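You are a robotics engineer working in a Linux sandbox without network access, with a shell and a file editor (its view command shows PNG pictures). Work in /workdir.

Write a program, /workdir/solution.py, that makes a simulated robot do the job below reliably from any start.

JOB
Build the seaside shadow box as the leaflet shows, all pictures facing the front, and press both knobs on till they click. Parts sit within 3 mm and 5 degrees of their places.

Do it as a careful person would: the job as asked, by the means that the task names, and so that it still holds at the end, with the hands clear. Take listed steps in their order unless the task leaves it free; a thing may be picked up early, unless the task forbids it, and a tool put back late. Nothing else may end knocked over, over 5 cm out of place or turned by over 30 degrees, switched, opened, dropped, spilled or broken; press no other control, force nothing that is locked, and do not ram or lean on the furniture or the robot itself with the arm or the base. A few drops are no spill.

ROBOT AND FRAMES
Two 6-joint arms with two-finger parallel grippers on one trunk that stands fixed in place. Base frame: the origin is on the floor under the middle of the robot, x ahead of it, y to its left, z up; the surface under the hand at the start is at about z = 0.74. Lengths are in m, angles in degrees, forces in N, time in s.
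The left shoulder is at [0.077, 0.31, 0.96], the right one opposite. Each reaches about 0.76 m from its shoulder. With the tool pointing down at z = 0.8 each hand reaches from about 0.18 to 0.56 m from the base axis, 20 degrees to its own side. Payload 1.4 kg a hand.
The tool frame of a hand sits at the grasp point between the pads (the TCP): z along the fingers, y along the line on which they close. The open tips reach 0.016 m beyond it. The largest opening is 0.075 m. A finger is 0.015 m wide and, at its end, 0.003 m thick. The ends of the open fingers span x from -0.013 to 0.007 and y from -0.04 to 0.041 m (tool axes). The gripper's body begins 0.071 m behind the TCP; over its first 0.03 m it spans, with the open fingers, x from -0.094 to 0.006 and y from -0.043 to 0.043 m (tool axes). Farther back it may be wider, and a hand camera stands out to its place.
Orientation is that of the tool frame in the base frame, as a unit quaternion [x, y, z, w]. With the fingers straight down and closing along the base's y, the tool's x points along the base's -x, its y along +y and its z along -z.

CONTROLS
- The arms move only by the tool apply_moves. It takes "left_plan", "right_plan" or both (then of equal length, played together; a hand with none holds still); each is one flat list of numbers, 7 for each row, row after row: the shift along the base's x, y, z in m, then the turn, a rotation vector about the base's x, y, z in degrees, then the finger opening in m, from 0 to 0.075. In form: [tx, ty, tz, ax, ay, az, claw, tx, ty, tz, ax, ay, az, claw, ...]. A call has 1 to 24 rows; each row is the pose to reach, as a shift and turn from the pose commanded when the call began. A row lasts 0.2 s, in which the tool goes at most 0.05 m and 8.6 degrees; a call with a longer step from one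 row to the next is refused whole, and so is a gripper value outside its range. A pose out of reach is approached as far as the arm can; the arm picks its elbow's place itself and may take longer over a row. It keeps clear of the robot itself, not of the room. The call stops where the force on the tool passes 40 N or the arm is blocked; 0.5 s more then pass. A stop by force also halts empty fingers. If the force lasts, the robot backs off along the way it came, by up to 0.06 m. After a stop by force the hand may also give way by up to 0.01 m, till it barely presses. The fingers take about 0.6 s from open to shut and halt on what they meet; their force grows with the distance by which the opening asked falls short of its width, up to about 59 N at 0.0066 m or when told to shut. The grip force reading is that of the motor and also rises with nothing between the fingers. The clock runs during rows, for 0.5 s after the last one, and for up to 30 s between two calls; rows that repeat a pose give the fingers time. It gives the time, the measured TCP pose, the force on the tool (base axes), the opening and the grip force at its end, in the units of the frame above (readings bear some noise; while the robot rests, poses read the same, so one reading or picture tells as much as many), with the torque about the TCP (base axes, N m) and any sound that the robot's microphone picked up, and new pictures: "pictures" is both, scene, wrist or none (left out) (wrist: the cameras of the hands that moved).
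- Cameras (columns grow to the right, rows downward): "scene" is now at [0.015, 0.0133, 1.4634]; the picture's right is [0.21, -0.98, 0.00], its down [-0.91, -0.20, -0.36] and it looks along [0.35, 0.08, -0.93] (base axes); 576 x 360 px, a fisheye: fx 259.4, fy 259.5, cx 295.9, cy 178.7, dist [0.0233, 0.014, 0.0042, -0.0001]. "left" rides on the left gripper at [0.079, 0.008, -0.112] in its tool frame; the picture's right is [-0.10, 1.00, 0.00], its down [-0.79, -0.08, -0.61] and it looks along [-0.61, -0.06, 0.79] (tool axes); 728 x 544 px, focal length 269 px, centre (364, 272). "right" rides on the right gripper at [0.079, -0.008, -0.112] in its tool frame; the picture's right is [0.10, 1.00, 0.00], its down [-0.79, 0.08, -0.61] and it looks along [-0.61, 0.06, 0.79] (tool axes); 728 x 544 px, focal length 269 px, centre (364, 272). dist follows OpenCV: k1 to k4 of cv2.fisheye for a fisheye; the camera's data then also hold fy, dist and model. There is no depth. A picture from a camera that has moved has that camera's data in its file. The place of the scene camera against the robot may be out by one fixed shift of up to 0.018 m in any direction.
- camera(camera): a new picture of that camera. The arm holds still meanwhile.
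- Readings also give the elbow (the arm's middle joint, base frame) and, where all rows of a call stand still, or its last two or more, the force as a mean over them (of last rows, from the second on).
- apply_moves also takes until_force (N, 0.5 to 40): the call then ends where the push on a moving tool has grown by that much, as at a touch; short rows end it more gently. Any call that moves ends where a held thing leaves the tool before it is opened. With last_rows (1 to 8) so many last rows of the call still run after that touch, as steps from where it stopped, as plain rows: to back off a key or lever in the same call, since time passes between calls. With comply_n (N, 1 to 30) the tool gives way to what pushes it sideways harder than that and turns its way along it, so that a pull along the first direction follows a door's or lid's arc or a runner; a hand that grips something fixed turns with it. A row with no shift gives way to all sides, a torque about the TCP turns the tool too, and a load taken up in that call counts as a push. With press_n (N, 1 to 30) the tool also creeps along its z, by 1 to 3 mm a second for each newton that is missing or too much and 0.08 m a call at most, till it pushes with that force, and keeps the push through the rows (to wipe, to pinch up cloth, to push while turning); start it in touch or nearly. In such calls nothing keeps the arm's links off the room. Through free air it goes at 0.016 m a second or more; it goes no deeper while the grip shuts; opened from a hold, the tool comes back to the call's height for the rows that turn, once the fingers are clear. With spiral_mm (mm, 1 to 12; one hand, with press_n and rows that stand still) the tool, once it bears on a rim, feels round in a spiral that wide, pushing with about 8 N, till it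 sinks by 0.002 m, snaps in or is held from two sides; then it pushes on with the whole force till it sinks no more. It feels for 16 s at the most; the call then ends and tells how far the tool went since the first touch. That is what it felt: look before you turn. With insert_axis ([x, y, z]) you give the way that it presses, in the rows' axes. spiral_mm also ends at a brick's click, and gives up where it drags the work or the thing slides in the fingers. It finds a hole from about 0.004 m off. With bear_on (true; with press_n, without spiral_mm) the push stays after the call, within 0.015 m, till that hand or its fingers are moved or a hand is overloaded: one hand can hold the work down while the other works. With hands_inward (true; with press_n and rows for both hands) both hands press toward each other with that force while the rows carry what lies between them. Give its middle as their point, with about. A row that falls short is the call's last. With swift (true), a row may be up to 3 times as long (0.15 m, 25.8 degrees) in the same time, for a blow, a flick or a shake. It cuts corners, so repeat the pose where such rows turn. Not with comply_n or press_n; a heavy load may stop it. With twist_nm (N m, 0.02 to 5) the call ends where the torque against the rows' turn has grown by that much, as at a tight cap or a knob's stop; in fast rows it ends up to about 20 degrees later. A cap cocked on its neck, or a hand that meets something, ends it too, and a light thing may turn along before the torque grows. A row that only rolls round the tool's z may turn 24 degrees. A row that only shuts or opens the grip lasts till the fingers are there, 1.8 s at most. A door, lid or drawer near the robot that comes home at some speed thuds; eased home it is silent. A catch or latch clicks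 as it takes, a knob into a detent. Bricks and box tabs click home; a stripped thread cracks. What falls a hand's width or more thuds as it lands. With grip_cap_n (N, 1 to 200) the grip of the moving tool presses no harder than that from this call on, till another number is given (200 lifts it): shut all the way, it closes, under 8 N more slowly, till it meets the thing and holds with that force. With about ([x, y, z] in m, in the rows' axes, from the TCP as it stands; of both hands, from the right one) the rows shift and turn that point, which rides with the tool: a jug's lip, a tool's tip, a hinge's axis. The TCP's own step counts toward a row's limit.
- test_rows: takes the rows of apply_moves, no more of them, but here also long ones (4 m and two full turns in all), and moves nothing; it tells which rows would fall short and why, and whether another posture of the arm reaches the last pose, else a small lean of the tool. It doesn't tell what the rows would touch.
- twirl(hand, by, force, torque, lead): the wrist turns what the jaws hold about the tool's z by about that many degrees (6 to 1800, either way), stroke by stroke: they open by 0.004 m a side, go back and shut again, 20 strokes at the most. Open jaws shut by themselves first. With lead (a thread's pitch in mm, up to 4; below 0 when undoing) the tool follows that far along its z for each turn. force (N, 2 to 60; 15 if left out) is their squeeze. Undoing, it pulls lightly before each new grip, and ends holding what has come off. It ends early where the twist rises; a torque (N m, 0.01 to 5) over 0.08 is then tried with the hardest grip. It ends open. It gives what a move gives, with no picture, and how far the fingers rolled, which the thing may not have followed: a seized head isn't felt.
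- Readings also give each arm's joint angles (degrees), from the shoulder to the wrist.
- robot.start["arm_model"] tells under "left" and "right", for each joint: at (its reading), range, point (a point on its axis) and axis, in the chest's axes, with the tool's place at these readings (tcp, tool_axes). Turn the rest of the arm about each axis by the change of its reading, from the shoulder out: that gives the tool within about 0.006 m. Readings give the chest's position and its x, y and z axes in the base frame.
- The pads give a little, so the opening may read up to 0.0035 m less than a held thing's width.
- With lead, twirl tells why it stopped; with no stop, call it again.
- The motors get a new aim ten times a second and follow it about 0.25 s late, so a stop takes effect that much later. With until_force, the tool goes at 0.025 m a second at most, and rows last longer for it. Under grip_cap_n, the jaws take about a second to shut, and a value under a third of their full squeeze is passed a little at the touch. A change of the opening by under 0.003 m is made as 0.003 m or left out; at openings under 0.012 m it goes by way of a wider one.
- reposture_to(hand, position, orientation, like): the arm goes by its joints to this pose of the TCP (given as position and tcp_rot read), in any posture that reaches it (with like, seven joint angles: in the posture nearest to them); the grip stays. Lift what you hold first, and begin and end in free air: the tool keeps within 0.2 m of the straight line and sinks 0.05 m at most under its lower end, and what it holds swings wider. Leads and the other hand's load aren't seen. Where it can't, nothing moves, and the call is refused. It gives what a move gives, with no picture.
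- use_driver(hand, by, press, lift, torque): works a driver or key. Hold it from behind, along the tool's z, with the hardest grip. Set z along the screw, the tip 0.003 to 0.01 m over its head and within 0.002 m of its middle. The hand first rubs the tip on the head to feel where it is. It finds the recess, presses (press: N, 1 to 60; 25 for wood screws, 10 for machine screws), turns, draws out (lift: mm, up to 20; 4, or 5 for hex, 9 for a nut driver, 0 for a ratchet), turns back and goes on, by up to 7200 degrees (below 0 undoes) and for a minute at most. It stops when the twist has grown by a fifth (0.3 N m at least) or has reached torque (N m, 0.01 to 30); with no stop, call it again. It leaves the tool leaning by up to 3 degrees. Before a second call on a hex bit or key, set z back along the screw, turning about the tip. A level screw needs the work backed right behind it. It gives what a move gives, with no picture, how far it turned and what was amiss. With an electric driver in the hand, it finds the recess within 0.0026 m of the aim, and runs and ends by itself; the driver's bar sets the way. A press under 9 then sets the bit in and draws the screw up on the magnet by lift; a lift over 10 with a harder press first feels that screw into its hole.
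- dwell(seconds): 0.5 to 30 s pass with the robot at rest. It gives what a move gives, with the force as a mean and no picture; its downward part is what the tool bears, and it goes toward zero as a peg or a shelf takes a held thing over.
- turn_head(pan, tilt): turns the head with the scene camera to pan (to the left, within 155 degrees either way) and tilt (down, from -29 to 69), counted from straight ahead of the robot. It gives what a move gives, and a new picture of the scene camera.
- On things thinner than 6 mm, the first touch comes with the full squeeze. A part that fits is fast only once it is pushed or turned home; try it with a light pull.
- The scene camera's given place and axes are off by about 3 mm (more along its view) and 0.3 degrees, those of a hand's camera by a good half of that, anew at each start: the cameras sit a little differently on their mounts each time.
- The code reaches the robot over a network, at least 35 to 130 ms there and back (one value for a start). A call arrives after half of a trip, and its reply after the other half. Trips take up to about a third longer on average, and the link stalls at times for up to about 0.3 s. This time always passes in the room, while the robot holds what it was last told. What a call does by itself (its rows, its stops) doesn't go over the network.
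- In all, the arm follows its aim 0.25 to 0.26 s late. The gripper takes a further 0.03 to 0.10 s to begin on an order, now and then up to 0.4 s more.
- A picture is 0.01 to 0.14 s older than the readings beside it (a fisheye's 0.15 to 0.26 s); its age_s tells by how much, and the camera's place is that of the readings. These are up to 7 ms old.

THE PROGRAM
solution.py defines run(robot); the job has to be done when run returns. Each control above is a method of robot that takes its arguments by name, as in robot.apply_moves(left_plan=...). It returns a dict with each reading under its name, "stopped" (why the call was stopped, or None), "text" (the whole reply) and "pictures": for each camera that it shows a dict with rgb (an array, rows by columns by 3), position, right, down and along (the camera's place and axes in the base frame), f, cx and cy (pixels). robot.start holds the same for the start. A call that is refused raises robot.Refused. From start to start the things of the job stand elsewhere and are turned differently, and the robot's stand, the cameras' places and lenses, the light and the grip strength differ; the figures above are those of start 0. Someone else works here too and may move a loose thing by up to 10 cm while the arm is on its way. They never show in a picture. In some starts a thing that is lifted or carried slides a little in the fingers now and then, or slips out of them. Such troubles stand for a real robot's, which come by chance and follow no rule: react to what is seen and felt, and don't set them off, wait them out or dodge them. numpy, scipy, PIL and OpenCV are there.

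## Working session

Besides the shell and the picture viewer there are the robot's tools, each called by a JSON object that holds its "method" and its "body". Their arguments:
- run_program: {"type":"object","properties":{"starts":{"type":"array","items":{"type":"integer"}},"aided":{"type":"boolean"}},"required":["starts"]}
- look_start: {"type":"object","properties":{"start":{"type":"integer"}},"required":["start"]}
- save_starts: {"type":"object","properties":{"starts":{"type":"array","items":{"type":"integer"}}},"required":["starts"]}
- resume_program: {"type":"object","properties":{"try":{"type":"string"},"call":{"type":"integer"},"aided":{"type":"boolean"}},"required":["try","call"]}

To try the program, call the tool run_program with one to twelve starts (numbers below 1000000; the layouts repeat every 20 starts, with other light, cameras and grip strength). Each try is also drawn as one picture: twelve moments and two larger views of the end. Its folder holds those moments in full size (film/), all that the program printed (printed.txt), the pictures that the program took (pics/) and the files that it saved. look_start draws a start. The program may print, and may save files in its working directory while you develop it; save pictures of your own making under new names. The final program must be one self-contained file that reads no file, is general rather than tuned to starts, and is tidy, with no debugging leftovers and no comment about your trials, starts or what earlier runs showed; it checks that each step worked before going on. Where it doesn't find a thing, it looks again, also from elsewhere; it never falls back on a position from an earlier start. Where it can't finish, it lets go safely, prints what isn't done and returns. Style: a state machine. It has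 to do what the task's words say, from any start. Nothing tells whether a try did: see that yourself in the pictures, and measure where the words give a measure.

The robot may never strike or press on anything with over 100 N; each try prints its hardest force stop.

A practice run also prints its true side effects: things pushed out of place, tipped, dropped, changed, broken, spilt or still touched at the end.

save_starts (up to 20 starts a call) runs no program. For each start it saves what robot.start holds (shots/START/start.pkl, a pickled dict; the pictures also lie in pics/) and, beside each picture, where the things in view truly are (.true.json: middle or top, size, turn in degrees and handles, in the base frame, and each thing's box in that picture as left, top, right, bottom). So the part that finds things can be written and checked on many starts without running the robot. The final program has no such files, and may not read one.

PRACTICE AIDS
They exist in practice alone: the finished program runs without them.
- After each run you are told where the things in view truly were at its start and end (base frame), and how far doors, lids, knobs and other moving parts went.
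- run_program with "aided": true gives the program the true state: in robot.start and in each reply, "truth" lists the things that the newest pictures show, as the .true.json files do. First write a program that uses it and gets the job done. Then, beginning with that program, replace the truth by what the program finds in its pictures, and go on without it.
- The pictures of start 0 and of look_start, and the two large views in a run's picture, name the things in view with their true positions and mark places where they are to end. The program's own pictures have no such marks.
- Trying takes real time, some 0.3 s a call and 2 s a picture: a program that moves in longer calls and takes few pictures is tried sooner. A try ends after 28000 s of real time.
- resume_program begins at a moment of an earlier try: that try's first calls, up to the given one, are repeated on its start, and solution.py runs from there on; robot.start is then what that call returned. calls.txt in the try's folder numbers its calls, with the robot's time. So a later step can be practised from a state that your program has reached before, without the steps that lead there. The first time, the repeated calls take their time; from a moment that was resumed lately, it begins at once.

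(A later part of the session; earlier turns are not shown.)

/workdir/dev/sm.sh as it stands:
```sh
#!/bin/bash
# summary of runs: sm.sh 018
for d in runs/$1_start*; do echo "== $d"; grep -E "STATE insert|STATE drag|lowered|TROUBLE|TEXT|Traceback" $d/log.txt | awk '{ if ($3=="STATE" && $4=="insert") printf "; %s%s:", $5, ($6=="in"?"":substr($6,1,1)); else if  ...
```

{"method": "run_program", "body": {"starts": [40,42,43,45,47,46,49,58,59,55,50,44], "aided": true}}

```text
start 40: the program ran to its end; ended at 1036 s after 530 calls; force stops 0; side effects: none; picture: runs/027_start40/film.png
truly, at the start (base frame, m): shadow box frame middle [0.357, -0.117, 0.8], turned 119.0 degrees; surf cutout middle [0.278, 0.306, 0.76], turned -92.0 degrees; beach hut cutout middle [0.274, 0.159, 0.77], turned -92.0 degrees; boat cutout middle [0.329, 0.157, 0.778], turned -92.0 degrees; wave cutout middle [0.333, 0.304, 0.765], turned -92.0 degrees; pier cutout middle [0.394, 0.315, 0.778], turned -92.0 degrees; lighthouse cutout middle [0.389, 0.145, 0.791], turned -92.0 degrees; big wheel cutout middle [0.391, 0.225, 0.791], turned -92.0 degrees; striped side panel middle [0.468, 0.304, 0.792], turned -92.0 degrees; striped side panel middle [0.465, 0.172, 0.792], turned -92.0 degrees; sky panel middle [0.501, -0.369, 0.792], turned -91.0 degrees; clear pane middle [0.446, -0.368, 0.792], turned -91.0 degrees; top frame middle [0.303, -0.344, 0.77], turned 141.0 degrees; corner knob middle [0.301, -0.481, 0.756], turned 65.0 degrees; corner knob middle [0.463, -0.497, 0.756], turned 167.0 degrees; cutout board middle [0.382, 0.241, 0.75], turned -92.0 degrees
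truly, at the end (base frame, m): shadow box frame middle [0.335, -0.055, 0.8], turned 37.0 degrees; surf cutout middle [0.356, -0.083, 0.766], turned 37.0 degrees; beach hut cutout middle [0.316, -0.09, 0.776], turned 37.0 degrees; boat cutout middle [0.375, -0.045, 0.784], turned 37.0 degrees; wave cutout middle [0.334, -0.054, 0.771], turned 37.0 degrees; pier cutout middle [0.297, -0.059, 0.784], turned 37.0 degrees; lighthouse cutout middle [0.36, -0.009, 0.797], turned 37.0 degrees; big wheel cutout middle [0.316, -0.022, 0.797], turned 37.0 degrees; striped side panel middle [0.401, -0.005, 0.798], turned -53.0 degrees; striped side panel middle [0.269, -0.104, 0.798], turned -53.0 degrees; sky panel middle [0.301, -0.009, 0.798], turned 37.0 degrees; clear pane middle [0.368, -0.1, 0.798], turned 37.0 degrees; top frame middle [0.335, -0.055, 0.858], turned -143.0 degrees; corner knob middle [0.303, -0.147, 0.859], turned 13.0 degrees; corner knob middle [0.366, 0.037, 0.859], turned -97.0 degrees; panel board middle [0.385, -0.396, 0.75], turned -91.0 degrees
The shadow box is built, and both knobs have clicked.
left: 0 real 1669 s

start 42: the program ran to its end; ended at 987 s after 559 calls; force stops 0; side effects: none; picture: runs/027_start42/film.png
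truly, at the start (base frame, m): shadow box frame middle [0.378, -0.082, 0.8], turned -69.0 degrees; surf cutout middle [0.231, 0.247, 0.76], turned -88.0 degrees; beach hut cutout middle [0.236, 0.1, 0.77], turned -88.0 degrees; boat cutout middle [0.291, 0.102, 0.778], turned -88.0 degrees; wave cutout middle [0.286, 0.249, 0.765], turned -88.0 degrees; pier cutout middle [0.346, 0.264, 0.778], turned -88.0 degrees; lighthouse cutout middle [0.351, 0.094, 0.791], turned -88.0 degrees; big wheel cutout middle [0.349, 0.174, 0.791], turned -88.0 degrees; striped side panel middle [0.421, 0.257, 0.792], turned -88.0 degrees; striped side panel middle [0.425, 0.125, 0.792], turned -88.0 degrees; sky panel middle [0.456, -0.392, 0.792], turned -92.0 degrees; clear pane middle [0.401, -0.39, 0.792], turned -92.0 degrees; top frame middle [0.294, -0.301, 0.761], turned -179.0 degrees; corner knob middle [0.309, -0.524, 0.756], turned -21.0 degrees; corner knob middle [0.417, -0.527, 0.756], turned -94.0 degrees; cutout board middle [0.338, 0.188, 0.75], turned -88.0 degrees
truly, at the end (base frame, m): shadow box frame middle [0.313, -0.072, 0.8], turned 8.0 degrees; surf cutout middle [0.318, -0.108, 0.766], turned 8.0 degrees; beach hut cutout middle [0.28, -0.094, 0.776], turned 8.0 degrees; boat cutout middle [0.354, -0.084, 0.784], turned 8.0 degrees; wave cutout middle [0.313, -0.071, 0.771], turned 8.0 degrees; pier cutout middle [0.279, -0.058, 0.784], turned 8.0 degrees; lighthouse cutout middle [0.358, -0.045, 0.797], turned 8.0 degrees; big wheel cutout middle [0.312, -0.035, 0.797], turned 8.0 degrees; striped side panel middle [0.395, -0.061, 0.798], turned -82.0 degrees; striped side panel middle [0.231, -0.083, 0.798], turned -82.0 degrees; sky panel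 middle [0.306, -0.016, 0.798], turned 8.0 degrees; clear pane middle [0.321, -0.128, 0.798], turned 8.0 degrees; top frame middle [0.313, -0.072, 0.858], turned -172.0 degrees; corner knob middle [0.386, -0.007, 0.859], turned 100.0 degrees; corner knob middle [0.241, -0.137, 0.859], turned -116.0 degrees; panel board middle [0.34, -0.417, 0.75], turned -92.0 degrees
Trouble: the right arm was stopped: stopped in row 6 (right hand): the held thing left the tool; the commanded pose is now the measured one.
The shadow box is built, and both knobs have clicked.
left: 0 real 1536 s

start 43: the program ran to its end; ended at 973 s after 553 calls; force stops 0; side effects: none; picture: runs/027_start43/film.png
truly, at the start (base frame, m): shadow box frame middle [0.444, -0.122, 0.8], turned -64.0 degrees; surf cutout middle [0.292, 0.251, 0.76], turned -89.0 degrees; beach hut cutout middle [0.295, 0.104, 0.77], turned -89.0 degrees; boat cutout middle [0.35, 0.105, 0.778], turned -89.0 degrees; wave cutout middle [0.347, 0.252, 0.765], turned -89.0 degrees; pier cutout middle [0.407, 0.266, 0.778], turned -89.0 degrees; lighthouse cutout middle [0.41, 0.096, 0.791], turned -89.0 degrees; big wheel cutout middle [0.409, 0.176, 0.791], turned -89.0 degrees; striped side panel middle [0.482, 0.259, 0.792], turned -89.0 degrees; striped side panel middle [0.485, 0.127, 0.792], turned -89.0 degrees; sky panel middle [0.474, -0.415, 0.792], turned -92.0 degrees; clear pane middle [0.419, -0.413, 0.792], turned -92.0 degrees; top frame middle [0.26, -0.4, 0.768], turned -23.0 degrees; corner knob middle [0.297, -0.55, 0.756], turned 101.0 degrees; corner knob middle [0.349, -0.563, 0.756], turned 125.0 degrees; cutout board middle [0.398, 0.191, 0.75], turned -89.0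 degrees
truly, at the end (base frame, m): shadow box frame middle [0.318, -0.063, 0.8], turned -1.0 degrees; surf cutout middle [0.317, -0.099, 0.766], turned -1.0 degrees; beach hut cutout middle [0.282, -0.079, 0.776], turned -1.0 degrees; boat cutout middle [0.356, -0.08, 0.784], turned -1.0 degrees; wave cutout middle [0.318, -0.062, 0.771], turned -1.0 degrees; pier cutout middle [0.286, -0.043, 0.784], turned -1.0 degrees; lighthouse cutout middle [0.366, -0.043, 0.797], turned -1.0 degrees; big wheel cutout middle [0.322, -0.026, 0.797], turned -1.0 degrees; striped side panel middle [0.4, -0.065, 0.798], turned -91.0 degrees; striped side panel middle [0.236, -0.061, 0.798], turned -91.0 degrees; sky panel middle [0.319, -0.007, 0.798], turned -1.0 degrees; clear pane middle [0.317, -0.119, 0.798], turned -1.0 degrees; top frame middle [0.319, -0.063, 0.858], turned -1.0 degrees; corner knob middle [0.4, -0.01, 0.859], turned -109.0 degrees; corner knob middle [0.236, -0.116, 0.859], turned 155.0 degrees; panel board middle [0.358, -0.441, 0.75], turned -92.0 degrees
The shadow box is built, and both knobs have clicked.
left: 0 real 1511 s

start 45: the program ran to its end; ended at 1183 s after 591 calls; force stops 0; side effects: none; picture: runs/027_start45/film.png
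truly, at the start (base frame, m): shadow box frame middle [0.423, -0.071, 0.8], turned 174.0 degrees; surf cutout middle [0.278, 0.316, 0.76], turned -91.0 degrees; beach hut cutout middle [0.277, 0.169, 0.77], turned -91.0 degrees; boat cutout middle [0.332, 0.168, 0.778], turned -91.0 degrees; wave cutout middle [0.333, 0.315, 0.765], turned -91.0 degrees; pier cutout middle [0.394, 0.328, 0.778], turned -91.0 degrees; lighthouse cutout middle [0.392, 0.158, 0.791], turned -91.0 degrees; big wheel cutout middle [0.393, 0.238, 0.791], turned -91.0 degrees; striped side panel middle [0.468, 0.318, 0.792], turned -91.0 degrees; striped side panel middle [0.467, 0.186, 0.792], turned -91.0 degrees; sky panel middle [0.501, -0.283, 0.792], turned -84.0 degrees; clear pane middle [0.447, -0.288, 0.792], turned -84.0 degrees; top frame middle [0.251, -0.322, 0.763], turned 96.0 degrees; corner knob middle [0.305, -0.455, 0.756], turned -33.0 degrees; corner knob middle [0.38, -0.431, 0.756], turned -84.0 degrees; cutout board middle [0.383, 0.253, 0.75], turned -91.0 degrees
truly, at the end (base frame, m): shadow box frame middle [0.335, -0.031, 0.8], turned -141.0 degrees; surf cutout middle [0.312, -0.003, 0.766], turned -141.0 degrees; beach hut cutout middle [0.352, 0.005, 0.776], turned -141.0 degrees; boat cutout middle [0.294, -0.042, 0.784], turned -141.0 degrees; wave cutout middle [0.335, -0.031, 0.771], turned -141.0 degrees; pier cutout middle [0.372, -0.025, 0.784], turned -141.0 degrees; lighthouse cutout middle [0.311, -0.077, 0.797], turned -141.0 degrees; big wheel cutout middle [0.355, -0.062, 0.797], turned -141.0 degrees; striped side panel middle [0.271, -0.083, 0.798], turned 129.0 degrees; striped side panel middle [0.399, 0.021, 0.798], turned -51.0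 degrees; sky panel middle [0.37, -0.074, 0.798], turned -141.0 degrees; clear pane middle [0.3, 0.013, 0.798], turned -141.0 degrees; top frame middle [0.336, -0.031, 0.858], turned -141.0 degrees; corner knob middle [0.307, -0.124, 0.859], turned 96.0 degrees; corner knob middle [0.363, 0.062, 0.859], turned 45.0 degrees; panel board middle [0.39, -0.324, 0.75], turned -84.0 degrees
Trouble: the right arm was stopped: stopped in row 10 (right hand): the held thing left the tool; the commanded pose is now the measured one.
The shadow box is built, and both knobs have clicked.
left: 0 real 1834 s

start 47: the program ran to its end; ended at 1310 s after 726 calls; force stops 1, the hardest at 42 N; side effects: none; picture: runs/027_start47/film.png
truly, at the start (base frame, m): shadow box frame middle [0.385, -0.056, 0.8], turned 139.0 degrees; surf cutout middle [0.233, 0.314, 0.76], turned -87.0 degrees; beach hut cutout middle [0.24, 0.167, 0.77], turned -87.0 degrees; boat cutout middle [0.295, 0.17, 0.778], turned -87.0 degrees; wave cutout middle [0.288, 0.316, 0.765], turned -87.0 degrees; pier cutout middle [0.347, 0.332, 0.778], turned -87.0 degrees; lighthouse cutout middle [0.355, 0.162, 0.791], turned -87.0 degrees; big wheel cutout middle [0.351, 0.242, 0.791], turned -87.0 degrees; striped side panel middle [0.422, 0.327, 0.792], turned -87.0 degrees; striped side panel middle [0.429, 0.195, 0.792], turned -87.0 degrees; sky panel middle [0.433, -0.337, 0.792], turned -83.0 degrees; clear pane middle [0.379, -0.343, 0.792], turned -83.0 degrees; top frame middle [0.238, -0.275, 0.761], turned 172.0 degrees; corner knob middle [0.276, -0.491, 0.756], turned -63.0 degrees; corner knob middle [0.315, -0.487, 0.756], turned -83.0 degrees; panel board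 middle [0.323, -0.38, 0.75], turned -83.0 degrees
truly, at the end (base frame, m): shadow box frame middle [0.325, -0.038, 0.8], turned 111.0 degrees; surf cutout middle [0.359, -0.026, 0.766], turned 111.0 degrees; beach hut cutout middle [0.354, -0.066, 0.776], turned 111.0 degrees; boat cutout middle [0.327, 0.003, 0.784], turned 111.0 degrees; wave cutout middle [0.324, -0.039, 0.771], turned 111.0 degrees; pier cutout middle [0.319, -0.075, 0.784], turned 111.0 degrees; lighthouse cutout middle [0.288, -0.002, 0.797], turned 111.0 degrees; big wheel cutout middle [0.293, -0.047, 0.797], turned 111.0 degrees; striped side panel middle [0.296, 0.038, 0.798], turned -158.0 degrees; striped side panel middle [0.355, -0.116, 0.798], turned 21.0 degrees; sky panel middle [0.273, -0.058, 0.798], turned 111.0 degrees; clear pane middle [0.378, -0.018, 0.798], turned 111.0 degrees; top frame middle [0.325, -0.039, 0.858], turned 111.0 degrees; corner knob middle [0.405, -0.094, 0.859], turned -132.0 degrees; corner knob middle [0.245, 0.017, 0.859], turned -120.0 degrees; panel board middle [0.322, -0.38, 0.75], turned -83.0 degrees
Trouble: the box is not in sight.
Trouble: the right arm was stopped: stopped in row 9 (right hand): the force on the tool passed its limit at 42 N (the readings are from after the stop); the commanded pose is now the measured one.
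The shadow box is built, and both knobs have clicked.
Not done: the big wheel still leans in its socket.
left: 0 real 2056 s

start 46: the program ran to its end; ended at 1046 s after 595 calls; force stops 0; side effects: none; picture: runs/027_start46/film.png
truly, at the start (base frame, m): shadow box frame middle [0.512, -0.172, 0.8], turned 32.0 degrees; surf cutout middle [0.377, 0.203, 0.76], turned -88.0 degrees; beach hut cutout middle [0.383, 0.056, 0.77], turned -88.0 degrees; boat cutout middle [0.438, 0.059, 0.778], turned -88.0 degrees; wave cutout middle [0.432, 0.205, 0.765], turned -88.0 degrees; pier cutout middle [0.491, 0.221, 0.778], turned -88.0 degrees; lighthouse cutout middle [0.498, 0.051, 0.791], turned -88.0 degrees; big wheel cutout middle [0.495, 0.131, 0.791], turned -88.0 degrees; striped side panel middle [0.567, 0.215, 0.792], turned -88.0 degrees; striped side panel middle [0.572, 0.083, 0.792], turned -88.0 degrees; sky panel middle [0.584, -0.405, 0.792], turned -88.0 degrees; clear pane middle [0.529, -0.407, 0.792], turned -88.0 degrees; top frame middle [0.38, -0.392, 0.766], turned -177.0 degrees; corner knob middle [0.395, -0.567, 0.756], turned 34.0 degrees; corner knob middle [0.437, -0.558, 0.756], turned 23.0 degrees; panel board middle [0.47, -0.439, 0.75], turned -88.0 degrees
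truly, at the end (base frame, m): shadow box frame middle [0.39, -0.09, 0.8], turned -1.0 degrees; surf cutout middle [0.39, -0.126, 0.766], turned -1.0 degrees; beach hut cutout middle [0.354, -0.106, 0.776], turned 0.0 degrees; boat cutout middle [0.428, -0.107, 0.784], turned -1.0 degrees; wave cutout middle [0.39, -0.089, 0.771], turned -1.0 degrees; pier cutout middle [0.358, -0.07, 0.784], turned -1.0 degrees; lighthouse cutout middle [0.439, -0.069, 0.797], turned -1.0 degrees; big wheel cutout middle [0.395, -0.053, 0.797], turned -1.0 degrees; striped side panel middle [0.472, -0.09, 0.798], turned -91.0 degrees; striped side panel middle [0.307, -0.089, 0.798], turned -91.0 degrees; sky panel middle [0.391, -0.034, 0.798], turned -1.0 degrees; clear pane middle [0.389, -0.147, 0.798], turned -1.0 degrees; top frame middle [0.39, -0.09, 0.858], turned 180.0 degrees; corner knob middle [0.471, -0.036, 0.859], turned 124.0 degrees; corner knob middle [0.309, -0.143, 0.859], turned -67.0 degrees; panel board middle [0.47, -0.439, 0.75], turned -88.0 degrees
The shadow box is built, and both knobs have clicked.
left: 0 real 1694 s

start 49: the program ran to its end; ended at 1060 s after 567 calls; force stops 0; side effects: none; picture: runs/027_start49/film.png
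truly, at the start (base frame, m): shadow box frame middle [0.456, -0.014, 0.8], turned -132.0 degrees; surf cutout middle [0.33, 0.399, 0.76], turned -89.0 degrees; beach hut cutout middle [0.332, 0.252, 0.77], turned -89.0 degrees; boat cutout middle [0.387, 0.253, 0.778], turned -89.0 degrees; wave cutout middle [0.385, 0.4, 0.765], turned -89.0 degrees; pier cutout middle [0.445, 0.413, 0.778], turned -89.0 degrees; lighthouse cutout middle [0.447, 0.243, 0.791], turned -89.0 degrees; big wheel cutout middle [0.446, 0.323, 0.791], turned -89.0 degrees; striped side panel middle [0.52, 0.405, 0.792], turned -89.0 degrees; striped side panel middle [0.522, 0.273, 0.792], turned -89.0 degrees; sky panel middle [0.538, -0.291, 0.792], turned -92.0 degrees; clear pane middle [0.483, -0.289, 0.792], turned -92.0 degrees; top frame middle [0.351, -0.222, 0.761], turned -179.0 degrees; corner knob middle [0.313, -0.416, 0.756], turned 60.0 degrees; corner knob middle [0.48, -0.417, 0.756], turned 9.0 degrees; cutout board middle [0.436, 0.338, 0.75], turned -89.0 degrees
truly, at the end (base frame, m): shadow box frame middle [0.379, -0.01, 0.8], turned -127.0 degrees; surf cutout middle [0.35, 0.012, 0.766], turned -127.0 degrees; beach hut cutout middle [0.387, 0.029, 0.776], turned -127.0 degrees; boat cutout middle [0.342, -0.029, 0.784], turned -127.0 degrees; wave cutout middle [0.38, -0.01, 0.771], turned -127.0 degrees; pier cutout middle [0.413, 0.004, 0.784], turned -127.0 degrees; lighthouse cutout middle [0.366, -0.061, 0.797], turned -127.0 degrees; big wheel cutout middle [0.403, -0.033, 0.797], turned -127.0 degrees; striped side panel middle [0.329, -0.075, 0.798], turned 142.0 degrees; striped side panel middle [0.429, 0.056, 0.798], turned -37.0 degrees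; sky panel middle [0.423, -0.044, 0.798], turned -127.0 degrees; clear pane middle [0.334, 0.024, 0.798], turned -127.0 degrees; top frame middle [0.379, -0.01, 0.858], turned -127.0 degrees; corner knob middle [0.373, -0.107, 0.859], turned 173.0 degrees; corner knob middle [0.384, 0.088, 0.859], turned 61.0 degrees; cutout board middle [0.435, 0.338, 0.75], turned -89.0 degrees
The shadow box is built, and both knobs have clicked.
Not done: the big wheel still leans in its socket.
left: 0 real 1694 s

start 58: the program ran to its end; ended at 1006 s after 538 calls; force stops 0; side effects: none; picture: runs/027_start58/film.png
truly, at the start (base frame, m): shadow box frame middle [0.37, -0.02, 0.8], turned -5.0 degrees; surf cutout middle [0.285, 0.354, 0.76], turned -94.0 degrees; beach hut cutout middle [0.273, 0.207, 0.77], turned -94.0 degrees; boat cutout middle [0.328, 0.203, 0.778], turned -94.0 degrees; wave cutout middle [0.339, 0.349, 0.765], turned -94.0 degrees; pier cutout middle [0.4, 0.358, 0.778], turned -94.0 degrees; lighthouse cutout middle [0.387, 0.188, 0.791], turned -94.0 degrees; big wheel cutout middle [0.393, 0.268, 0.791], turned -94.0 degrees; striped side panel middle [0.474, 0.343, 0.792], turned -94.0 degrees; striped side panel middle [0.464, 0.211, 0.792], turned -94.0 degrees; sky panel middle [0.491, -0.32, 0.792], turned -81.0 degrees; clear pane middle [0.437, -0.329, 0.792], turned -81.0 degrees; top frame middle [0.281, -0.322, 0.767], turned -167.0 degrees; corner knob middle [0.34, -0.473, 0.756], turned 116.0 degrees; corner knob middle [0.41, -0.478, 0.756], turned 69.0 degrees; cutout board middle [0.384, 0.284, 0.75], turned -94.0 degrees
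truly, at the end (base frame, m): shadow box frame middle [0.369, -0.018, 0.8], turned -5.0 degrees; surf cutout middle [0.365, -0.054, 0.766], turned -5.0 degrees; beach hut cutout middle [0.332, -0.032, 0.776], turned -6.0 degrees; boat cutout middle [0.406, -0.039, 0.784], turned -5.0 degrees; wave cutout middle [0.37, -0.017, 0.771], turned -6.0 degrees; pier cutout middle [0.34, 0.004, 0.784], turned -5.0 degrees; lighthouse cutout middle [0.419, -0.002, 0.797], turned -6.0 degrees; big wheel cutout middle [0.377, 0.018, 0.797], turned -6.0 degrees; striped side panel middle [0.451, -0.026, 0.798], turned 84.0 degrees; striped side panel middle [0.287, -0.011, 0.798], turned -96.0 degrees; sky panel middle [0.375, 0.037, 0.798], turned -5.0 degrees; clear pane middle [0.364, -0.075, 0.798], turned -5.0 degrees; top frame middle [0.37, -0.018, 0.858], turned 175.0 degrees; corner knob middle [0.284, -0.065, 0.859], turned 153.0 degrees; panel board middle [0.382, -0.368, 0.75], turned -81.0 degrees; cutout board middle [0.384, 0.284, 0.75], turned -94.0 degrees
The shadow box is built, and both knobs have clicked.
left: 0 real 1579 s

start 59: the program ran to its end; ended at 1288 s after 723 calls; force stops 0; side effects: none; picture: runs/027_start59/film.png
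truly, at the start (base frame, m): shadow box frame middle [0.584, 0.058, 0.8], turned -89.0 degrees; surf cutout middle [0.393, 0.392, 0.76], turned -90.0 degrees; beach hut cutout middle [0.392, 0.245, 0.77], turned -90.0 degrees; boat cutout middle [0.447, 0.245, 0.778], turned -90.0 degrees; wave cutout middle [0.448, 0.392, 0.765], turned -90.0 degrees; pier cutout middle [0.508, 0.405, 0.778], turned -90.0 degrees; lighthouse cutout middle [0.507, 0.235, 0.791], turned -90.0 degrees; big wheel cutout middle [0.508, 0.315, 0.791], turned -90.0 degrees; striped side panel middle [0.583, 0.396, 0.792], turned -90.0 degrees; striped side panel middle [0.582, 0.264, 0.792], turned -90.0 degrees; sky panel middle [0.575, -0.235, 0.792], turned -92.0 degrees; clear pane middle [0.52, -0.233, 0.792], turned -92.0 degrees; top frame middle [0.384, -0.154, 0.761], turned 173.0 degrees; corner knob middle [0.43, -0.354, 0.756], turned 103.0 degrees; corner knob middle [0.52, -0.37, 0.756], turned -56.0 degrees; panel board middle [0.459, -0.261, 0.75], turned -92.0 degrees
truly, at the end (base frame, m): shadow box frame middle [0.365, 0.035, 0.8], turned -90.0 degrees; surf cutout middle [0.33, 0.035, 0.766], turned -90.0 degrees; wave cutout middle [0.366, 0.035, 0.771], turned -90.0 degrees; pier cutout middle [0.384, 0.067, 0.784], turned -90.0 degrees; lighthouse cutout middle [0.387, -0.013, 0.797], turned -90.0 degrees; big wheel cutout middle [0.403, 0.031, 0.797], turned -90.0 degrees; sky panel middle [0.422, 0.035, 0.798], turned -90.0 degrees; clear pane middle [0.309, 0.035, 0.798], turned -90.0 degrees; top frame middle [0.366, 0.035, 0.858], turned -90.0 degrees; corner knob middle [0.311, 0.116, 0.859], turned 135.0 degrees; panel board middle [0.438, -0.261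, 0.75], turned -92.0 degrees; cutout board middle [0.501, 0.331, 0.75], turned -90.0 degrees; red tape gun middle [0.499, -0.628, 0.769], turned 0.0 degrees
Trouble: the box is not in sight.
The shadow box is built, and both knobs have clicked.
left: 0 real 1952 s

start 55: the program ran to its end; ended at 1288 s after 679 calls; force stops 0; side effects: none; picture: runs/027_start55/film.png
truly, at the start (base frame, m): shadow box frame middle [0.511, -0.026, 0.8], turned -19.0 degrees; surf cutout middle [0.373, 0.321, 0.76], turned -87.0 degrees; beach hut cutout middle [0.38, 0.175, 0.77], turned -87.0 degrees; boat cutout middle [0.435, 0.177, 0.778], turned -87.0 degrees; wave cutout middle [0.427, 0.324, 0.765], turned -87.0 degrees; pier cutout middle [0.487, 0.34, 0.778], turned -87.0 degrees; lighthouse cutout middle [0.495, 0.17, 0.791], turned -87.0 degrees; big wheel cutout middle [0.491, 0.25, 0.791], turned -87.0 degrees; striped side panel middle [0.562, 0.335, 0.792], turned -87.0 degrees; striped side panel middle [0.569, 0.203, 0.792], turned -87.0 degrees; sky panel middle [0.605, -0.3, 0.792], turned -90.0 degrees; clear pane middle [0.55, -0.3, 0.792], turned -90.0 degrees; top frame middle [0.407, -0.244, 0.761], turned -7.0 degrees; corner knob middle [0.412, -0.416, 0.756], turned -23.0 degrees; corner knob middle [0.566, -0.418, 0.756], turned 48.0 degrees; panel board middle [0.49, -0.33, 0.75], turned -90.0 degrees
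truly, at the end (base frame, m): shadow box frame middle [0.394, -0.006, 0.8], turned 61.0 degrees; surf cutout middle [0.426, -0.023, 0.766], turned 61.0 degrees; beach hut cutout middle [0.392, -0.046, 0.776], turned 61.0 degrees; boat cutout middle [0.428, 0.019, 0.784], turned 61.0 degrees; wave cutout middle [0.393, -0.005, 0.771], turned 61.0 degrees; pier cutout middle [0.362, -0.025, 0.784], turned 61.0 degrees; lighthouse cutout middle [0.399, 0.046, 0.797], turned 61.0 degrees; big wheel cutout middle [0.364, 0.015, 0.797], turned 61.0 degrees; striped side panel middle [0.434, 0.066, 0.798], turned 151.0 degrees; striped side panel middle [0.355, -0.079, 0.798], turned -29.0 degrees; sky panel middle [0.344, 0.021, 0.798], turned 61.0 degrees; clear pane middle [0.443, -0.033, 0.798], turned 61.0 degrees; top frame middle [0.395, -0.006, 0.858], turned 61.0 degrees; corner knob middle [0.403, -0.103, 0.859], turned 128.0 degrees; corner knob middle [0.385, 0.091, 0.859], turned -70.0 degrees; panel board middle [0.488, -0.327, 0.75], turned -90.0 degrees
The shadow box is built, and both knobs have clicked.
left: 0 real 1902 s

start 50: the program ran to its end; ended at 1096 s after 612 calls; force stops 0; side effects: none; picture: runs/027_start50/film.png
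truly, at the start (base frame, m): shadow box frame middle [0.469, -0.101, 0.8], turned 57.0 degrees; surf cutout middle [0.373, 0.266, 0.76], turned -89.0 degrees; beach hut cutout middle [0.375, 0.119, 0.77], turned -89.0 degrees; boat cutout middle [0.43, 0.119, 0.778], turned -89.0 degrees; wave cutout middle [0.428, 0.266, 0.765], turned -89.0 degrees; pier cutout middle [0.488, 0.28, 0.778], turned -89.0 degrees; lighthouse cutout middle [0.49, 0.11, 0.791], turned -89.0 degrees; big wheel cutout middle [0.489, 0.19, 0.791], turned -89.0 degrees; striped side panel middle [0.563, 0.272, 0.792], turned -89.0 degrees; striped side panel middle [0.565, 0.14, 0.792], turned -89.0 degrees; sky panel middle [0.575, -0.397, 0.792], turned -89.0 degrees; clear pane middle [0.52, -0.399, 0.792], turned -89.0 degrees; top frame middle [0.4, -0.326, 0.761], turned 77.0 degrees; corner knob middle [0.379, -0.537, 0.756], turned -89.0 degrees; corner knob middle [0.488, -0.516, 0.756], turned 39.0 degrees; panel board middle [0.461, -0.43, 0.75], turned -89.0 degrees
truly, at the end (base frame, m): shadow box frame middle [0.368, -0.056, 0.8], turned -2.0 degrees; surf cutout middle [0.367, -0.092, 0.766], turned -2.0 degrees; beach hut cutout middle [0.332, -0.072, 0.776], turned -2.0 degrees; boat cutout middle [0.406, -0.075, 0.784], turned -2.0 degrees; wave cutout middle [0.368, -0.055, 0.771], turned -2.0 degrees; pier cutout middle [0.337, -0.036, 0.784], turned -2.0 degrees; lighthouse cutout middle [0.417, -0.037, 0.797], turned -2.0 degrees; big wheel cutout middle [0.373, -0.019, 0.797], turned -3.0 degrees; striped side panel middle [0.45, -0.059, 0.798], turned -92.0 degrees; striped side panel middle [0.286, -0.053, 0.798], turned -92.0 degrees; sky panel middle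 [0.371, 0.0, 0.798], turned -2.0 degrees; clear pane middle [0.366, -0.113, 0.798], turned -2.0 degrees; top frame middle [0.369, -0.056, 0.858], turned -2.0 degrees; corner knob middle [0.451, -0.005, 0.859], turned -59.0 degrees; corner knob middle [0.286, -0.107, 0.859], turned 98.0 degrees; panel board middle [0.45, -0.43, 0.75], turned -89.0 degrees
The shadow box is built, and both knobs have clicked.
left: 0 real 1654 s

start 44: the program ran to its end; ended at 1168 s after 574 calls; force stops 0; side effects: none; picture: runs/027_start44/film.png
truly, at the start (base frame, m): shadow box frame middle [0.462, 0.087, 0.8], turned -83.0 degrees; surf cutout middle [0.344, 0.413, 0.76], turned -91.0 degrees; beach hut cutout middle [0.341, 0.266, 0.77], turned -91.0 degrees; boat cutout middle [0.396, 0.265, 0.778], turned -91.0 degrees; wave cutout middle [0.399, 0.412, 0.765], turned -91.0 degrees; pier cutout middle [0.46, 0.423, 0.778], turned -91.0 degrees; lighthouse cutout middle [0.456, 0.253, 0.791], turned -91.0 degrees; big wheel cutout middle [0.458, 0.333, 0.791], turned -91.0 degrees; striped side panel middle [0.534, 0.413, 0.792], turned -91.0 degrees; striped side panel middle [0.532, 0.281, 0.792], turned -91.0 degrees; sky panel middle [0.52, -0.203, 0.792], turned -91.0 degrees; clear pane middle [0.465, -0.201, 0.792], turned -91.0 degrees; top frame middle [0.298, -0.136, 0.764], turned -105.0 degrees; corner knob middle [0.318, -0.333, 0.756], turned -91.0 degrees; corner knob middle [0.383, -0.335, 0.756], turned -91.0 degrees; panel board middle [0.405, -0.23, 0.75], turned -91.0 degrees
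truly, at the end (base frame, m): shadow box frame middle [0.357, 0.086, 0.8], turned 81.0 degrees; surf cutout middle [0.392, 0.08, 0.766], turned 81.0 degrees; beach hut cutout middle [0.368, 0.048, 0.776], turned 81.0 degrees; boat cutout middle [0.38, 0.121, 0.784], turned 81.0 degrees; wave cutout middle [0.356, 0.086, 0.771], turned 81.0 degrees; pier cutout middle [0.333, 0.057, 0.784], turned 81.0 degrees; lighthouse cutout middle [0.344, 0.136, 0.797], turned 81.0 degrees; big wheel cutout middle [0.321, 0.096, 0.797], turned 81.0 degrees; striped side panel middle [0.37, 0.167, 0.798], turned -9.0 degrees; striped side panel middle [0.343, 0.004, 0.798], turned -9.0 degrees; sky panel middle [0.301, 0.094, 0.798], turned 81.0 degrees; clear pane middle [0.413, 0.077, 0.798], turned 81.0 degrees; top frame middle [0.357, 0.086, 0.858], turned -99.0 degrees; corner knob middle [0.318, -0.333, 0.756], turned -91.0 degrees; corner knob middle [0.383, -0.335, 0.756], turned -91.0 degrees; red tape gun middle [0.449, -0.578, 0.769], turned 0.0 degrees
truly, parts that move: brown carton left bottom flap turns from 90 (shut) to 0 (open) degrees: 0 at the start, 0 to 0 on the way, 0 at the end
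Trouble: the box is not in sight.
Trouble: the top frame is not in sight.
Trouble: the top frame is not in sight.
Trouble: the top frame is not in sight.
Trouble: the top frame is not in sight.
Trouble: the box is not in sight.
Not done: top frame, front knob, back knob.
left: 3 real 1699 s
```

```bash
cd /workdir; bash dev/sm.sh 027; python3 dev/fin.py 027_start40 027_start42 027_start43 027_start45 027_start47 027_start46 027_start49 027_start58 027_start59 027_start55 027_start50 027_start44 | grep -E "==|wheel|light|boat|pier|huts|wave|surf" | cut -c1-100 | awk '/==/{print;next}{printf "%s:%s/%s  ", $1, $0~/\[/ ? substr($0,19,index($0,"]")-18):"", $NF; if($1=="big")print ""}'
```

```text
== runs/027_start40
 [drag]; surf: 0.7; beachh: 0.4; boat: 0.1; wave: 0.3; pier: -0.1; lighthouse: -0.2; bigw: -0.5; lefts: -0.1; rights: 0.1; sky: 0.7; pane: -0.2; topf: 0.3; frontk: 1.5 snap; backk: 2.1 snap
 530 1669 END todo []
== runs/027_start42
 [drag]; surf: 0.1; beachh: 2.3; boat: 0.6; wave: 0.7; pier: 0.8; lighthouse: 0.3; bigw: 0.4; lefts: -0.1; rights: 5.0; sky: 0.2; pane: 1.5; topf: 0.0; frontk: 0.8 snap txt@520 !T@521; backk: 1.3 snap
 559 1536 END todo []
== runs/027_start43
 [drag]; surf: 0.4; beachh: 0.5; boat: 1.1; wave: 0.8; pier: 0.2; lighthouse: 1.7; lighthouse: 3.5 -0.3; bigw: 0.4; lefts: 1.2; rights: 1.1; sky: 0.9; pane: 0.6; topf: 0.2; frontk: 0.7 snap; backk: 0.6 snap
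 553 1511 END todo []
== runs/027_start44
 [drag]; surf: 0.3; beachh: 0.4; boat: 0.3; wave: 0.3; pier: 0.7; lighthouse: 6.3 0.0; bigw: -0.1; lefts: 0.7; rights: -0.2; sky: 1.3; pane: 0.1; topf: 0.1 !T@498 !T@513 !T@524 !T@536 !T@548; topf: 0.1 !T@570
 574 1699 END todo ['top frame', 'front knob', 'back knob']
== runs/027_start45
 [drag]; surf: 0.5; beachh: 1.8; boat: 1.0; wave: 0.3; pier: 0.1; lighthouse: 0.5; bigw: -0.1; lefts: 0.6; rights: 7.2; sky: 0.3; pane: 1.7 txt@472 !T@473; topf: 0.8; frontk: 7.4 -0.6 snap; backk: 1.3 snap
 591 1834 END todo []
== runs/027_start46
 [drag]; surf: 0.9; beachh: 1.2; boat: 1.3; wave: 0.0; pier: 0.5; lighthouse: 1.3; bigw: 1.1; bigw: 0.7 [drag]; lefts: 0.2; rights: 2.9; sky: -0.0; pane: 0.3; topf: 2.1; frontk: 1.7 snap; backk: 0.6 snap
 595 1694 END todo []
== runs/027_start47
 [drag]; surf: 0.5; beachh: 0.6; boat: 0.5; wave: 8.8 0.1; pier: -0.1; lighthouse: 0.6; bigw: -0.1; beachh: 0.1; lefts: 0.0; bigw: 0.1; bigw: -0.1; bigw: 0.2; rights: 0.5; sky: 0.5; pane: -0.2 !T@565; topf: txt@583 !T@584 [drag]; topf: 0.8; frontk: 0.2 snap; backk: 0.1 snap
 726 2056 END todo []
== runs/027_start49
 [drag]; surf: 0.2; beachh: 0.0; boat: 0.3; wave: 0.5; pier: 0.5; lighthouse: 0.7; bigw: 0.2; lefts: -0.4; rights: 0.3; sky: 0.0; bigw: 0.0; pane: 2.2; topf: 1.3; frontk: 2.0 snap; backk: 0.7 snap
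 567 1694 END todo []
== runs/027_start50
 [drag]; surf: 0.6; beachh: 0.6; boat: 1.1; wave: 0.5; pier: 0.6; lighthouse: 1.1; bigw: 0.8; bigw: 0.3 [drag]; lefts: 1.8; rights: 0.4 [drag]; sky: 0.9; pane: 0.6; topf: 0.3; frontk: -1.5 snap; backk: 2.7 snap
 612 1654 END todo []
== runs/027_start55
 [drag]; surf: 0.5; beachh: 1.4; boat: 9.2 0.2; boat: -0.4; wave: 0.1; pier: 0.6; lighthouse: -0.3; bigw: -0.2; beachh: -0.4; bigw: -0.7; lefts: 0.7; rights: -0.3 [drag]; sky: -0.5; pane: -0.1; topf: 0.2; frontk: 2.3 snap; backk: snap -1.4 [drag]
 679 1902 END todo []
== runs/027_start58
; surf: 0.1; beachh: 0.3; boat: 1.0; wave: 0.1; pier: 0.4; lighthouse: 0.8; bigw: 0.0; lefts: 0.1; rights: -0.1; sky: -0.3; pane: 0.5; bigw: 0.4; topf: 0.2; frontk: 0.2 snap; backk: 1.9 snap
 538 1579 END todo []
== runs/027_start59
 [drag] !T@24 [drag]; surf: 1.2; beachh: 9.6 1.4; boat: 0.8; wave: 9.6 0.8; pier: 10.3 0.8; lighthouse: 1.5; bigw: -0.2 [drag]; lefts: -0.5; rights: 0.4; bigw: 0.6; bigw: 0.1; bigw: 0.4 [drag]; sky: 1.3; pane: 1.5; topf: 0.5; frontk: 3.8 snap; backk: 0.1 snap [drag]
 723 1952 END todo []
== 027_start40
surf:[-0.1  1.   1.5  0. ]/0.0  beach:[-0.2  0.5  1.5  0. ]/0.0  boat:[-0.   0.9  1.   0. ]/0.0  wave:[-0.2  0.4  1.   0. ]/0.0  pier:[-0.8  0.7  1.5  0. ]/0.0  lighthouse:[-0.4  0.7  1.5  0. ]/0.0  big:[0.7 0.8 1.5 0. ]/0.0  
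== 027_start42
surf:[-0.1 -0.3  1.5  0. ]/0.0  beach:[ 0.3 -0.2  1.5  0. ]/0.0  boat:[ 0.9 -0.6  1.   0. ]/0.0  wave:[ 1.1 -0.1  1.   0. ]/0.0  pier:[ 0.3 -0.4  1.5  0. ]/0.0  lighthouse:[ 0.3 -0.5  1.5  0. ]/0.0  big:[ 0.2 -0.2  1.5  0. ]/0.0  
== 027_start43
surf:[-0.4  0.   1.5  0. ]/0.0  beach:[0.3 0.4 1.5 0. ]/0.0  boat:[0.3 0.7 1.  0. ]/0.0  wave:[-0.  0.  1.  0.]/0.0  pier:[-0.3  0.5  1.5  0. ]/0.0  lighthouse:[-0.4 -0.2  1.5  0. ]/3.0  big:[-0.6  0.1  1.5  0. ]/0.0  
== 027_start45
surf:[ 0.3 -0.2  1.5  0. ]/0.0  beach:[ 0.1 -0.3  1.5  0. ]/0.0  boat:[ 0.8 -0.2  1.   0. ]/0.0  wave:[ 0. -1.  1.  0.]/0.0  pier:[0.1 0.4 1.5 0. ]/0.0  lighthouse:[-0.4 -0.3  1.5  0. ]/0.0  big:[-0.  -0.3  1.5  0. ]/1.0  
== 027_start47
surf:[-1.  -0.   1.5  0. ]/0.0  beach:[-0.5 -0.   1.5  0. ]/5.0  boat:[-0.4  0.5  1.   0. ]/0.0  wave:[-0.6  0.3  1.   0. ]/5.0  pier:[-0.4 -0.1  1.5  0. ]/0.0  lighthouse:[-1.1  0.7  1.5  0. ]/0.0  big:[-0.9 -3.9  1.5  5. ]/5.0  
== 027_start46
surf:[0.6 0.  1.5 0. ]/0.0  beach:[0.3 0.4 1.5 0. ]/0.0  boat:[0.3 0.7 1.  0. ]/0.0  wave:[-0.  0.  1.  0.]/0.0  pier:[-0.3  0.5  1.5  0. ]/0.0  lighthouse:[0.6 0.9 1.5 0. ]/0.0  big:[0.4 0.1 1.5 0. ]/2.0  
== 027_start49
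surf:[-0.1 -0.4  1.5  0. ]/0.0  beach:[ 0.  -0.1  1.5  0. ]/0.0  boat:[-0.6 -1.1  1.   0. ]/0.0  wave:[-0.6 -0.2  1.   0. ]/0.0  pier:[ 0.4 -0.3  1.5  0. ]/0.0  lighthouse:[-0.2 -1.3  1.5  0. ]/0.0  big:[ 0.1 -2.6  1.5  3. ]/3.0  
== 027_start58
surf:[-0.8 -0.2  1.5  0. ]/0.0  beach:[ 0.4 -0.2  1.5  0. ]/0.0  boat:[ 0.7 -0.7  1.   0. ]/0.0  wave:[-0.1  0.   1.   0. ]/0.0  pier:[1.2 0.4 1.5 0. ]/0.0  lighthouse:[ 0.4 -0.7  1.5  0. ]/0.0  big:[ 0.8 -0.4  1.5  0. ]/5.0  
== 027_start59
surf:[0.  1.  1.5 0. ]/0.0  beach:[0.  1.  1.5 0. ]/0.0  boat:[0. 1. 1. 0.]/3.0  wave:[0. 0. 1. 0.]/0.0  pier:[0.  0.  1.5 0. ]/0.0  lighthouse:[0.  1.  1.5 0. ]/0.0  big:[0.  1.  1.5 0. ]/5.0  
== 027_start55
surf:[ 0.6 -0.2  1.5  0. ]/0.0  beach:[ 0.  -0.6  1.5  0. ]/5.0  boat:[ 0.3 -0.6  1.   0. ]/3.0  wave:[0.4 0.4 1.  0. ]/0.0  pier:[-0.1 -0.2  1.5  0. ]/0.0  lighthouse:[-0.1 -0.2  1.5  0. ]/0.0  big:[-0.2 -0.6  1.5  0. ]/2.0  
== 027_start50
surf:[0.3 0.  1.5 0. ]/0.0  beach:[ 0.6 -0.2  1.5  0. ]/0.0  boat:[ 0.6 -0.7  1.   0. ]/0.0  wave:[-0.  0.  1.  0.]/0.0  pier:[ 0.3 -0.1  1.5  0. ]/0.0  lighthouse:[ 0.3 -0.3  1.5  0. ]/0.0  big:[-0.3  0.2  1.5  0. ]/5.0  
== 027_start44
surf:[-0.5  0.5  1.5  0. ]/0.0  beach:[0.2 0.2 1.5 0. ]/0.0  boat:[ 0.2 -0.2  1.   0. ]/0.0  wave:[-0.2  0.   1.   0. ]/0.0  pier:[-0.4  0.2  1.5  0. ]/0.0  lighthouse:[-0.6 -0.3  1.5  0. ]/0.0  big:[0.2 0.1 1.5 0. ]/0.0  
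```

```bash
cd /workdir && awk '$1>=478 && $1<=530' runs/027_start44/log.txt | cut -c1-230
```

```text
 478 1399   reach right (0.358 0.080 0.904) (0.2 -1.2 1.0)(-0.2 -0.2 -0.1) q (54 47 55 63 84 -28) off (0.2 -0.0 0.2 2.7 -0.2 2.0) w13.3
 479 1400   look#127R box  500:0.61:0.79 d3.2 (2.3 2.0 1.4)(0.5 -0.4 0.2) err(1 -1 0) y-0.1 t0/0 
 480 1402   look#128R box  500:0.61:0.79 d0.4 (0.1 0.0 0.0)(0.0 -0.0 -0.0) err(1 -1 0) y-0.1 t0/0 
 480 1402     spot top frame 500:0.69 d8.2 (0.1 0.1 -0.2)(0.4 0.1 0.1) err(1 -2 -1) y-0.1 t1/1 => (-0.8 0.8 31.0)(0.1 0.8 -0.0)
 480 1402 STATE insert top frame in hand (-1.5 0.0 -1.0)(-0.4 -0.6 -0.0) eyes 1
 480 1402   settle 0 (0.8 -0.8 -1.5)(-0.1 -0.8 0.0) -> (0.8 -0.8 -1.5)(-0.1 -0.8 0.0)
 481 1405   glide (1.9 0.3 2.6)(-0.2 -0.4 0.2) w13.3 F(3.3 3.3 0.7) T(-0.05 0.00 0.00)
 482 1406   settle 1 (2.1 0.2 1.6)(-0.2 -0.4 0.2) -> (0.6 -0.5 1.7)(-0.2 -0.2 -0.1)
 483 1410   seek box True (0.359 0.084 0.740) 81 err(2 -1 -1) y-0.2 t0/0
 483 1410   look#129R box  500:0.52:0.79/500:0.48:0.79/500:0.54:0.80 d1.1 (0.1 -1.0 0.7)(-0.2 -0.1 -0.1) err(1 -1 0) y-0.1 t0/0 
 483 1410     spot top frame 500:0.70 d0.9 (-0.0 0.0 0.0)(0.0 -0.0 -0.0) err(1 -2 -1) y0.1 t0/1 => (0.2 1.9 18.1)(0.5 0.2 0.2)
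 484 1414   settle 1 (-0.2 -1.9 1.5)(-0.5 -0.2 -0.2) -> (-0.4 0.0 0.3)(0.2 -0.1 -0.2)
 485 1415    down (1.0 -0.1 15.1)(0.1 0.4 0.1) F(-1.7 -2.4 -0.5) T(0.01 0.00 0.00)
 486 1423    push (2, 0.6) (-1.3 1.3 5.7)(0.5 1.1 0.2) F(0.8 1.1 0.1) T(0.00 -0.03 0.00)
 487 1424    down (0.1 -0.2 3.5)(0.2 0.7 -0.0) F(-0.8 0.3 -0.3) T(-0.02 -0.06 0.07)
 488 1426    down (0.4 -0.1 2.7)(0.2 0.7 -0.0) F(1.5 0.7 0.4) T(-0.05 0.02 0.02)
 489 1429    push (3, 0.0) (-0.7 0.6 -0.2)(0.3 0.6 -0.0) F(2.7 2.5 4.5) T(0.29 -0.10 0.05)
 490 1430    down (0.5 0.1 -0.2)(0.2 0.4 0.1) F(0.8 0.9 2.9) T(0.15 0.14 0.04)
 491 1434    push (3, 0.0) (-0.1 0.2 -0.9)(0.3 0.4 -0.0) F(2.0 3.0 5.6) T(-0.10 0.07 -0.03)
 492 1437    relax (0.2 -0.1 0.1)(0.4 0.3 -0.0) F(2.0 2.5 0.2) T(-0.04 0.01 -0.02)
 492 1437   lowered (0, 0) h0.1
 493 1441   seek box True (0.357 0.084 0.740) 81 err(1 -2 -1) y-0.2 t0/0
 493 1441   look#130R box  500:0.41:0.74/500:0.40:0.74/500:0.42:0.73 d3.0 (0.2 0.6 0.4)(0.1 -0.0 -0.1) err(1 -2 0) y-0.3 t0/0 BAD:pier 107:0.31,lighthouse 31:0.34
 493 1441     spot top frame 500:0.75 d2.6 (0.0 -0.0 -0.1)(-0.3 0.0 -0.1) err(1 -2 -2) y-0.3 t0/0 => (0.8 0.1 -0.2)(0.1 0.3 0.0)
 493 1441 STATE release top frame 
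 494 1446   jaws 38.1 (1.0 -0.7 0.1)(0.0 -0.0 0.0) F(0.8 1.0 0.3) T(-0.04 0.04 0.00)
 495 1448   glide (-0.5 -0.0 -1.1)(0.1 0.2 -0.1) w38.1 F(-0.7 -0.5 -1.0) T(0.00 -0.01 -0.01)
 495 1448 STATE inspect top frame 
 496 1452   seek box False (0.358 0.084 0.741) 81 err(1 -2 0) y-0.3 t0/0
 496 1452   look#131R box LOST 500:0.38:0.71/500:0.38:0.70 d2.6 (0.0 0.0 0.0)(0.0 0.0 0.0) err(1 -2 0) y-0.3 t0/0 BAD:box 500:0.38
 497 1454   wait
 498 1458   seek box False (0.358 0.084 0.741) 81 err(1 -2 0) y-0.3 t0/0
 498 1458   look#132R box LOST 500:0.36:0.69/500:0.36:0.70 d2.6 (0.0 0.0 0.0)(0.0 0.0 0.0) err(1 -2 0) y-0.3 t0/0 BAD:box 500:0.36
 498 1458 TROUBLE the box is not in sight
 498 1458 STATE recover top frame 
 499 1461   jaws 28.2 (-1.8 0.3 -1.0)(-0.1 -0.2 -0.0) F(-0.5 -0.7 -0.4) T(-0.03 -0.01 0.05)
 500 1462   jaws 38.1 (0.2 -0.4 -0.9)(0.1 -0.1 0.0) F(-0.0 0.0 -1.0) T(0.02 0.01 0.00)
 500 1462 STATE survey top frame 
 502 1471   reach right (0.186 -0.480 0.990) (0.4 0.1 -3.1)(-0.3 0.6 -0.4) q (-57 -5 106 76 90 -4) off (0.2 0.1 0.2 2.7 -0.1 2.0) w38.1
 503 1474 STATE review top frame 
 506 1484   reach right (0.398 0.103 0.927) (-3.8 1.9 -1.5)(0.2 0.7 0.0) q (64 50 52 56 119 -47) off (0.2 0.1 0.2 2.7 -0.1 2.0) w38.1
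 507 1488   seek box False (0.358 0.085 0.741) 81 err(1 -1 0) y-0.1 t0/0
 507 1488   look#134R box LOST 500:0.39:0.75/500:0.37:0.75 d4.7 (0.0 0.0 0.0)(0.0 0.0 0.0) err(1 -1 0) y-0.1 t0/0 BAD:box 500:0.37,lighthouse 204:0.38
 508 1491   wait
 509 1495   seek box True (0.358 0.084 0.740) 81 err(1 -2 -1) y-0.3 t0/0
 509 1495   look#135R box  500:0.40:0.74/500:0.41:0.74/500:0.42:0.75 d4.7 (0.1 -0.4 1.6)(0.0 -0.2 -0.2) err(1 -1 0) y-0.2 t0/0 BAD:lighthouse 197:0.36
 509 1495     lean surf (-0.0 0.0 -0.0)(0.4 -0.0 -0.2) err(2 -1 -0) y-0.4 t0/0
 509 1496     lean beach huts (0.0 0.0 -0.0)(0.7 0.0 0.1) err(2 -2 -0) y-0.2 t1/0
 509 1496     lean boat (0.0 -0.0 0.0)(-0.2 0.0 0.1) err(1 -2 0) y-0.1 t0/0
 509 1496     lean wave (0.0 0.0 -0.0)(0.5 0.0 -0.1) err(1 -1 -0) y-0.3 t0/0
 509 1497     lean pier (0.0 0.0 0.0)(-0.5 0.0 0.0) err(1 -1 -1) y-0.2 t1/0
 509 1497     lean lighthouse (-0.0 0.0 0.0)(-0.1 0.0 -0.0) err(1 -1 -1) y-0.3 t0/0
 509 1498     lean big wheel (-0.0 -0.1 0.0)(-0.6 -0.0 -0.0) err(1 -1 -1) y-0.3 t1/0
 509 1498 STATE arrange top frame 
 509 1499 STATE pick top frame x0 lean-15 yaw180
 510 1508   reach right (0.357 0.082 0.903) (0.3 -0.0 0.2)(0.1 0.2 -0.0) q (54 45 57 61 84 -28) off (0.2 0.1 0.2 2.7 -0.1 2.0) w38.1
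 511 1513   seek box False (0.358 0.085 0.741) 81 err(1 -1 0) y-0.2 t0/0
 511 1513   look#136R box LOST 500:0.31:0.68/500:0.28:0.68 d3.2 (0.0 0.0 0.0)(0.0 0.0 0.0) err(1 -1 0) y-0.2 t0/0 BAD:box 500:0.28,beach huts 163:0.38
 512 1516   wait
 513 1519   seek box False (0.358 0.085 0.741) 81 err(1 -1 0) y-0.2 t0/0
 513 1519   look#137R box LOST 500:0.28:0.68/500:0.27:0.66 d3.2 (0.0 0.0 0.0)(0.0 0.0 0.0) err(1 -1 0) y-0.2 t0/0 BAD:box 500:0.27,beach huts 163:0.36
 513 1519 TROUBLE the top frame is not in sight
 513 1519 STATE recover top frame 
 514 1523   jaws 28.2 (-0.2 0.2 -0.0)(0.0 0.0 -0.0) F(-0.1 -0.3 -0.1) T(0.01 -0.05 0.01)
 515 1524   jaws 38.1 (0.6 -0.6 -0.3)(0.1 -0.0 0.0) F(2.2 3.4 0.5) T(-0.04 0.02 0.01)
 515 1524 STATE survey top frame 
 517 1532   reach right (0.186 -0.480 0.990) (2.0 -0.1 -2.1)(0.1 0.2 0.2) q (-57 -5 106 76 90 -4) off (0.2 0.1 0.2 2.7 -0.1 2.0) w38.1
 518 1535 STATE pick top frame x0 lean-15 yaw180
 521 1543   reach right (0.358 0.083 0.903) (-0.5 -0.4 3.3)(-0.3 -0.2 -0.3) q (54 47 56 62 84 -28) off (0.2 0.1 0.2 2.7 -0.1 2.0) w38.1
 522 1547   seek box False (0.359 0.085 0.741) 81 err(2 -1 0) y-0.4 t0/0
 522 1547   look#139R box LOST 500:0.35:0.67/500:0.36:0.65 d5.4 (0.0 0.0 0.0)(0.0 0.0 0.0) err(2 -1 0) y-0.4 t0/0 BAD:box 500:0.36,beach huts 163:0.36
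 523 1549   wait
 524 1553   seek box False (0.359 0.085 0.741) 81 err(2 -1 0) y-0.4 t0/0
 524 1553   look#140R box LOST 500:0.29:0.65/500:0.29:0.65 d5.4 (0.0 0.0 0.0)(0.0 0.0 0.0) err(2 -1 0) y-0.4 t0/0 BAD:box 500:0.29,beach huts 160:0.40
 524 1553 TROUBLE the top frame is not in sight
 524 1553 STATE recover top frame 
 525 1556   jaws 28.2 (-0.0 0.1 0.1)(0.0 0.0 0.2) F(-0.2 -0.3 -0.3) T(0.01 -0.01 0.02)
 526 1557   jaws 38.1 (0.7 -0.3 -0.3)(-0.0 -0.0 -0.0) F(2.6 3.4 0.6) T(-0.03 0.00 -0.01)
 527 1558   glide (0.3 0.4 -0.3)(0.1 0.0 0.2) w38.1 F(-1.8 -3.6 -0.6) T(0.02 -0.02 0.02)
 527 1558 STATE survey top frame 
 529 1566   reach right (0.186 -0.480 0.990) (0.9 1.6 -3.1)(-0.0 0.2 0.1) q (-57 -5 106 76 90 -4) off (0.2 0.1 0.2 2.7 -0.1 2.0) w38.1
 530 1569 STATE pick top frame x0 lean-15 yaw180
```

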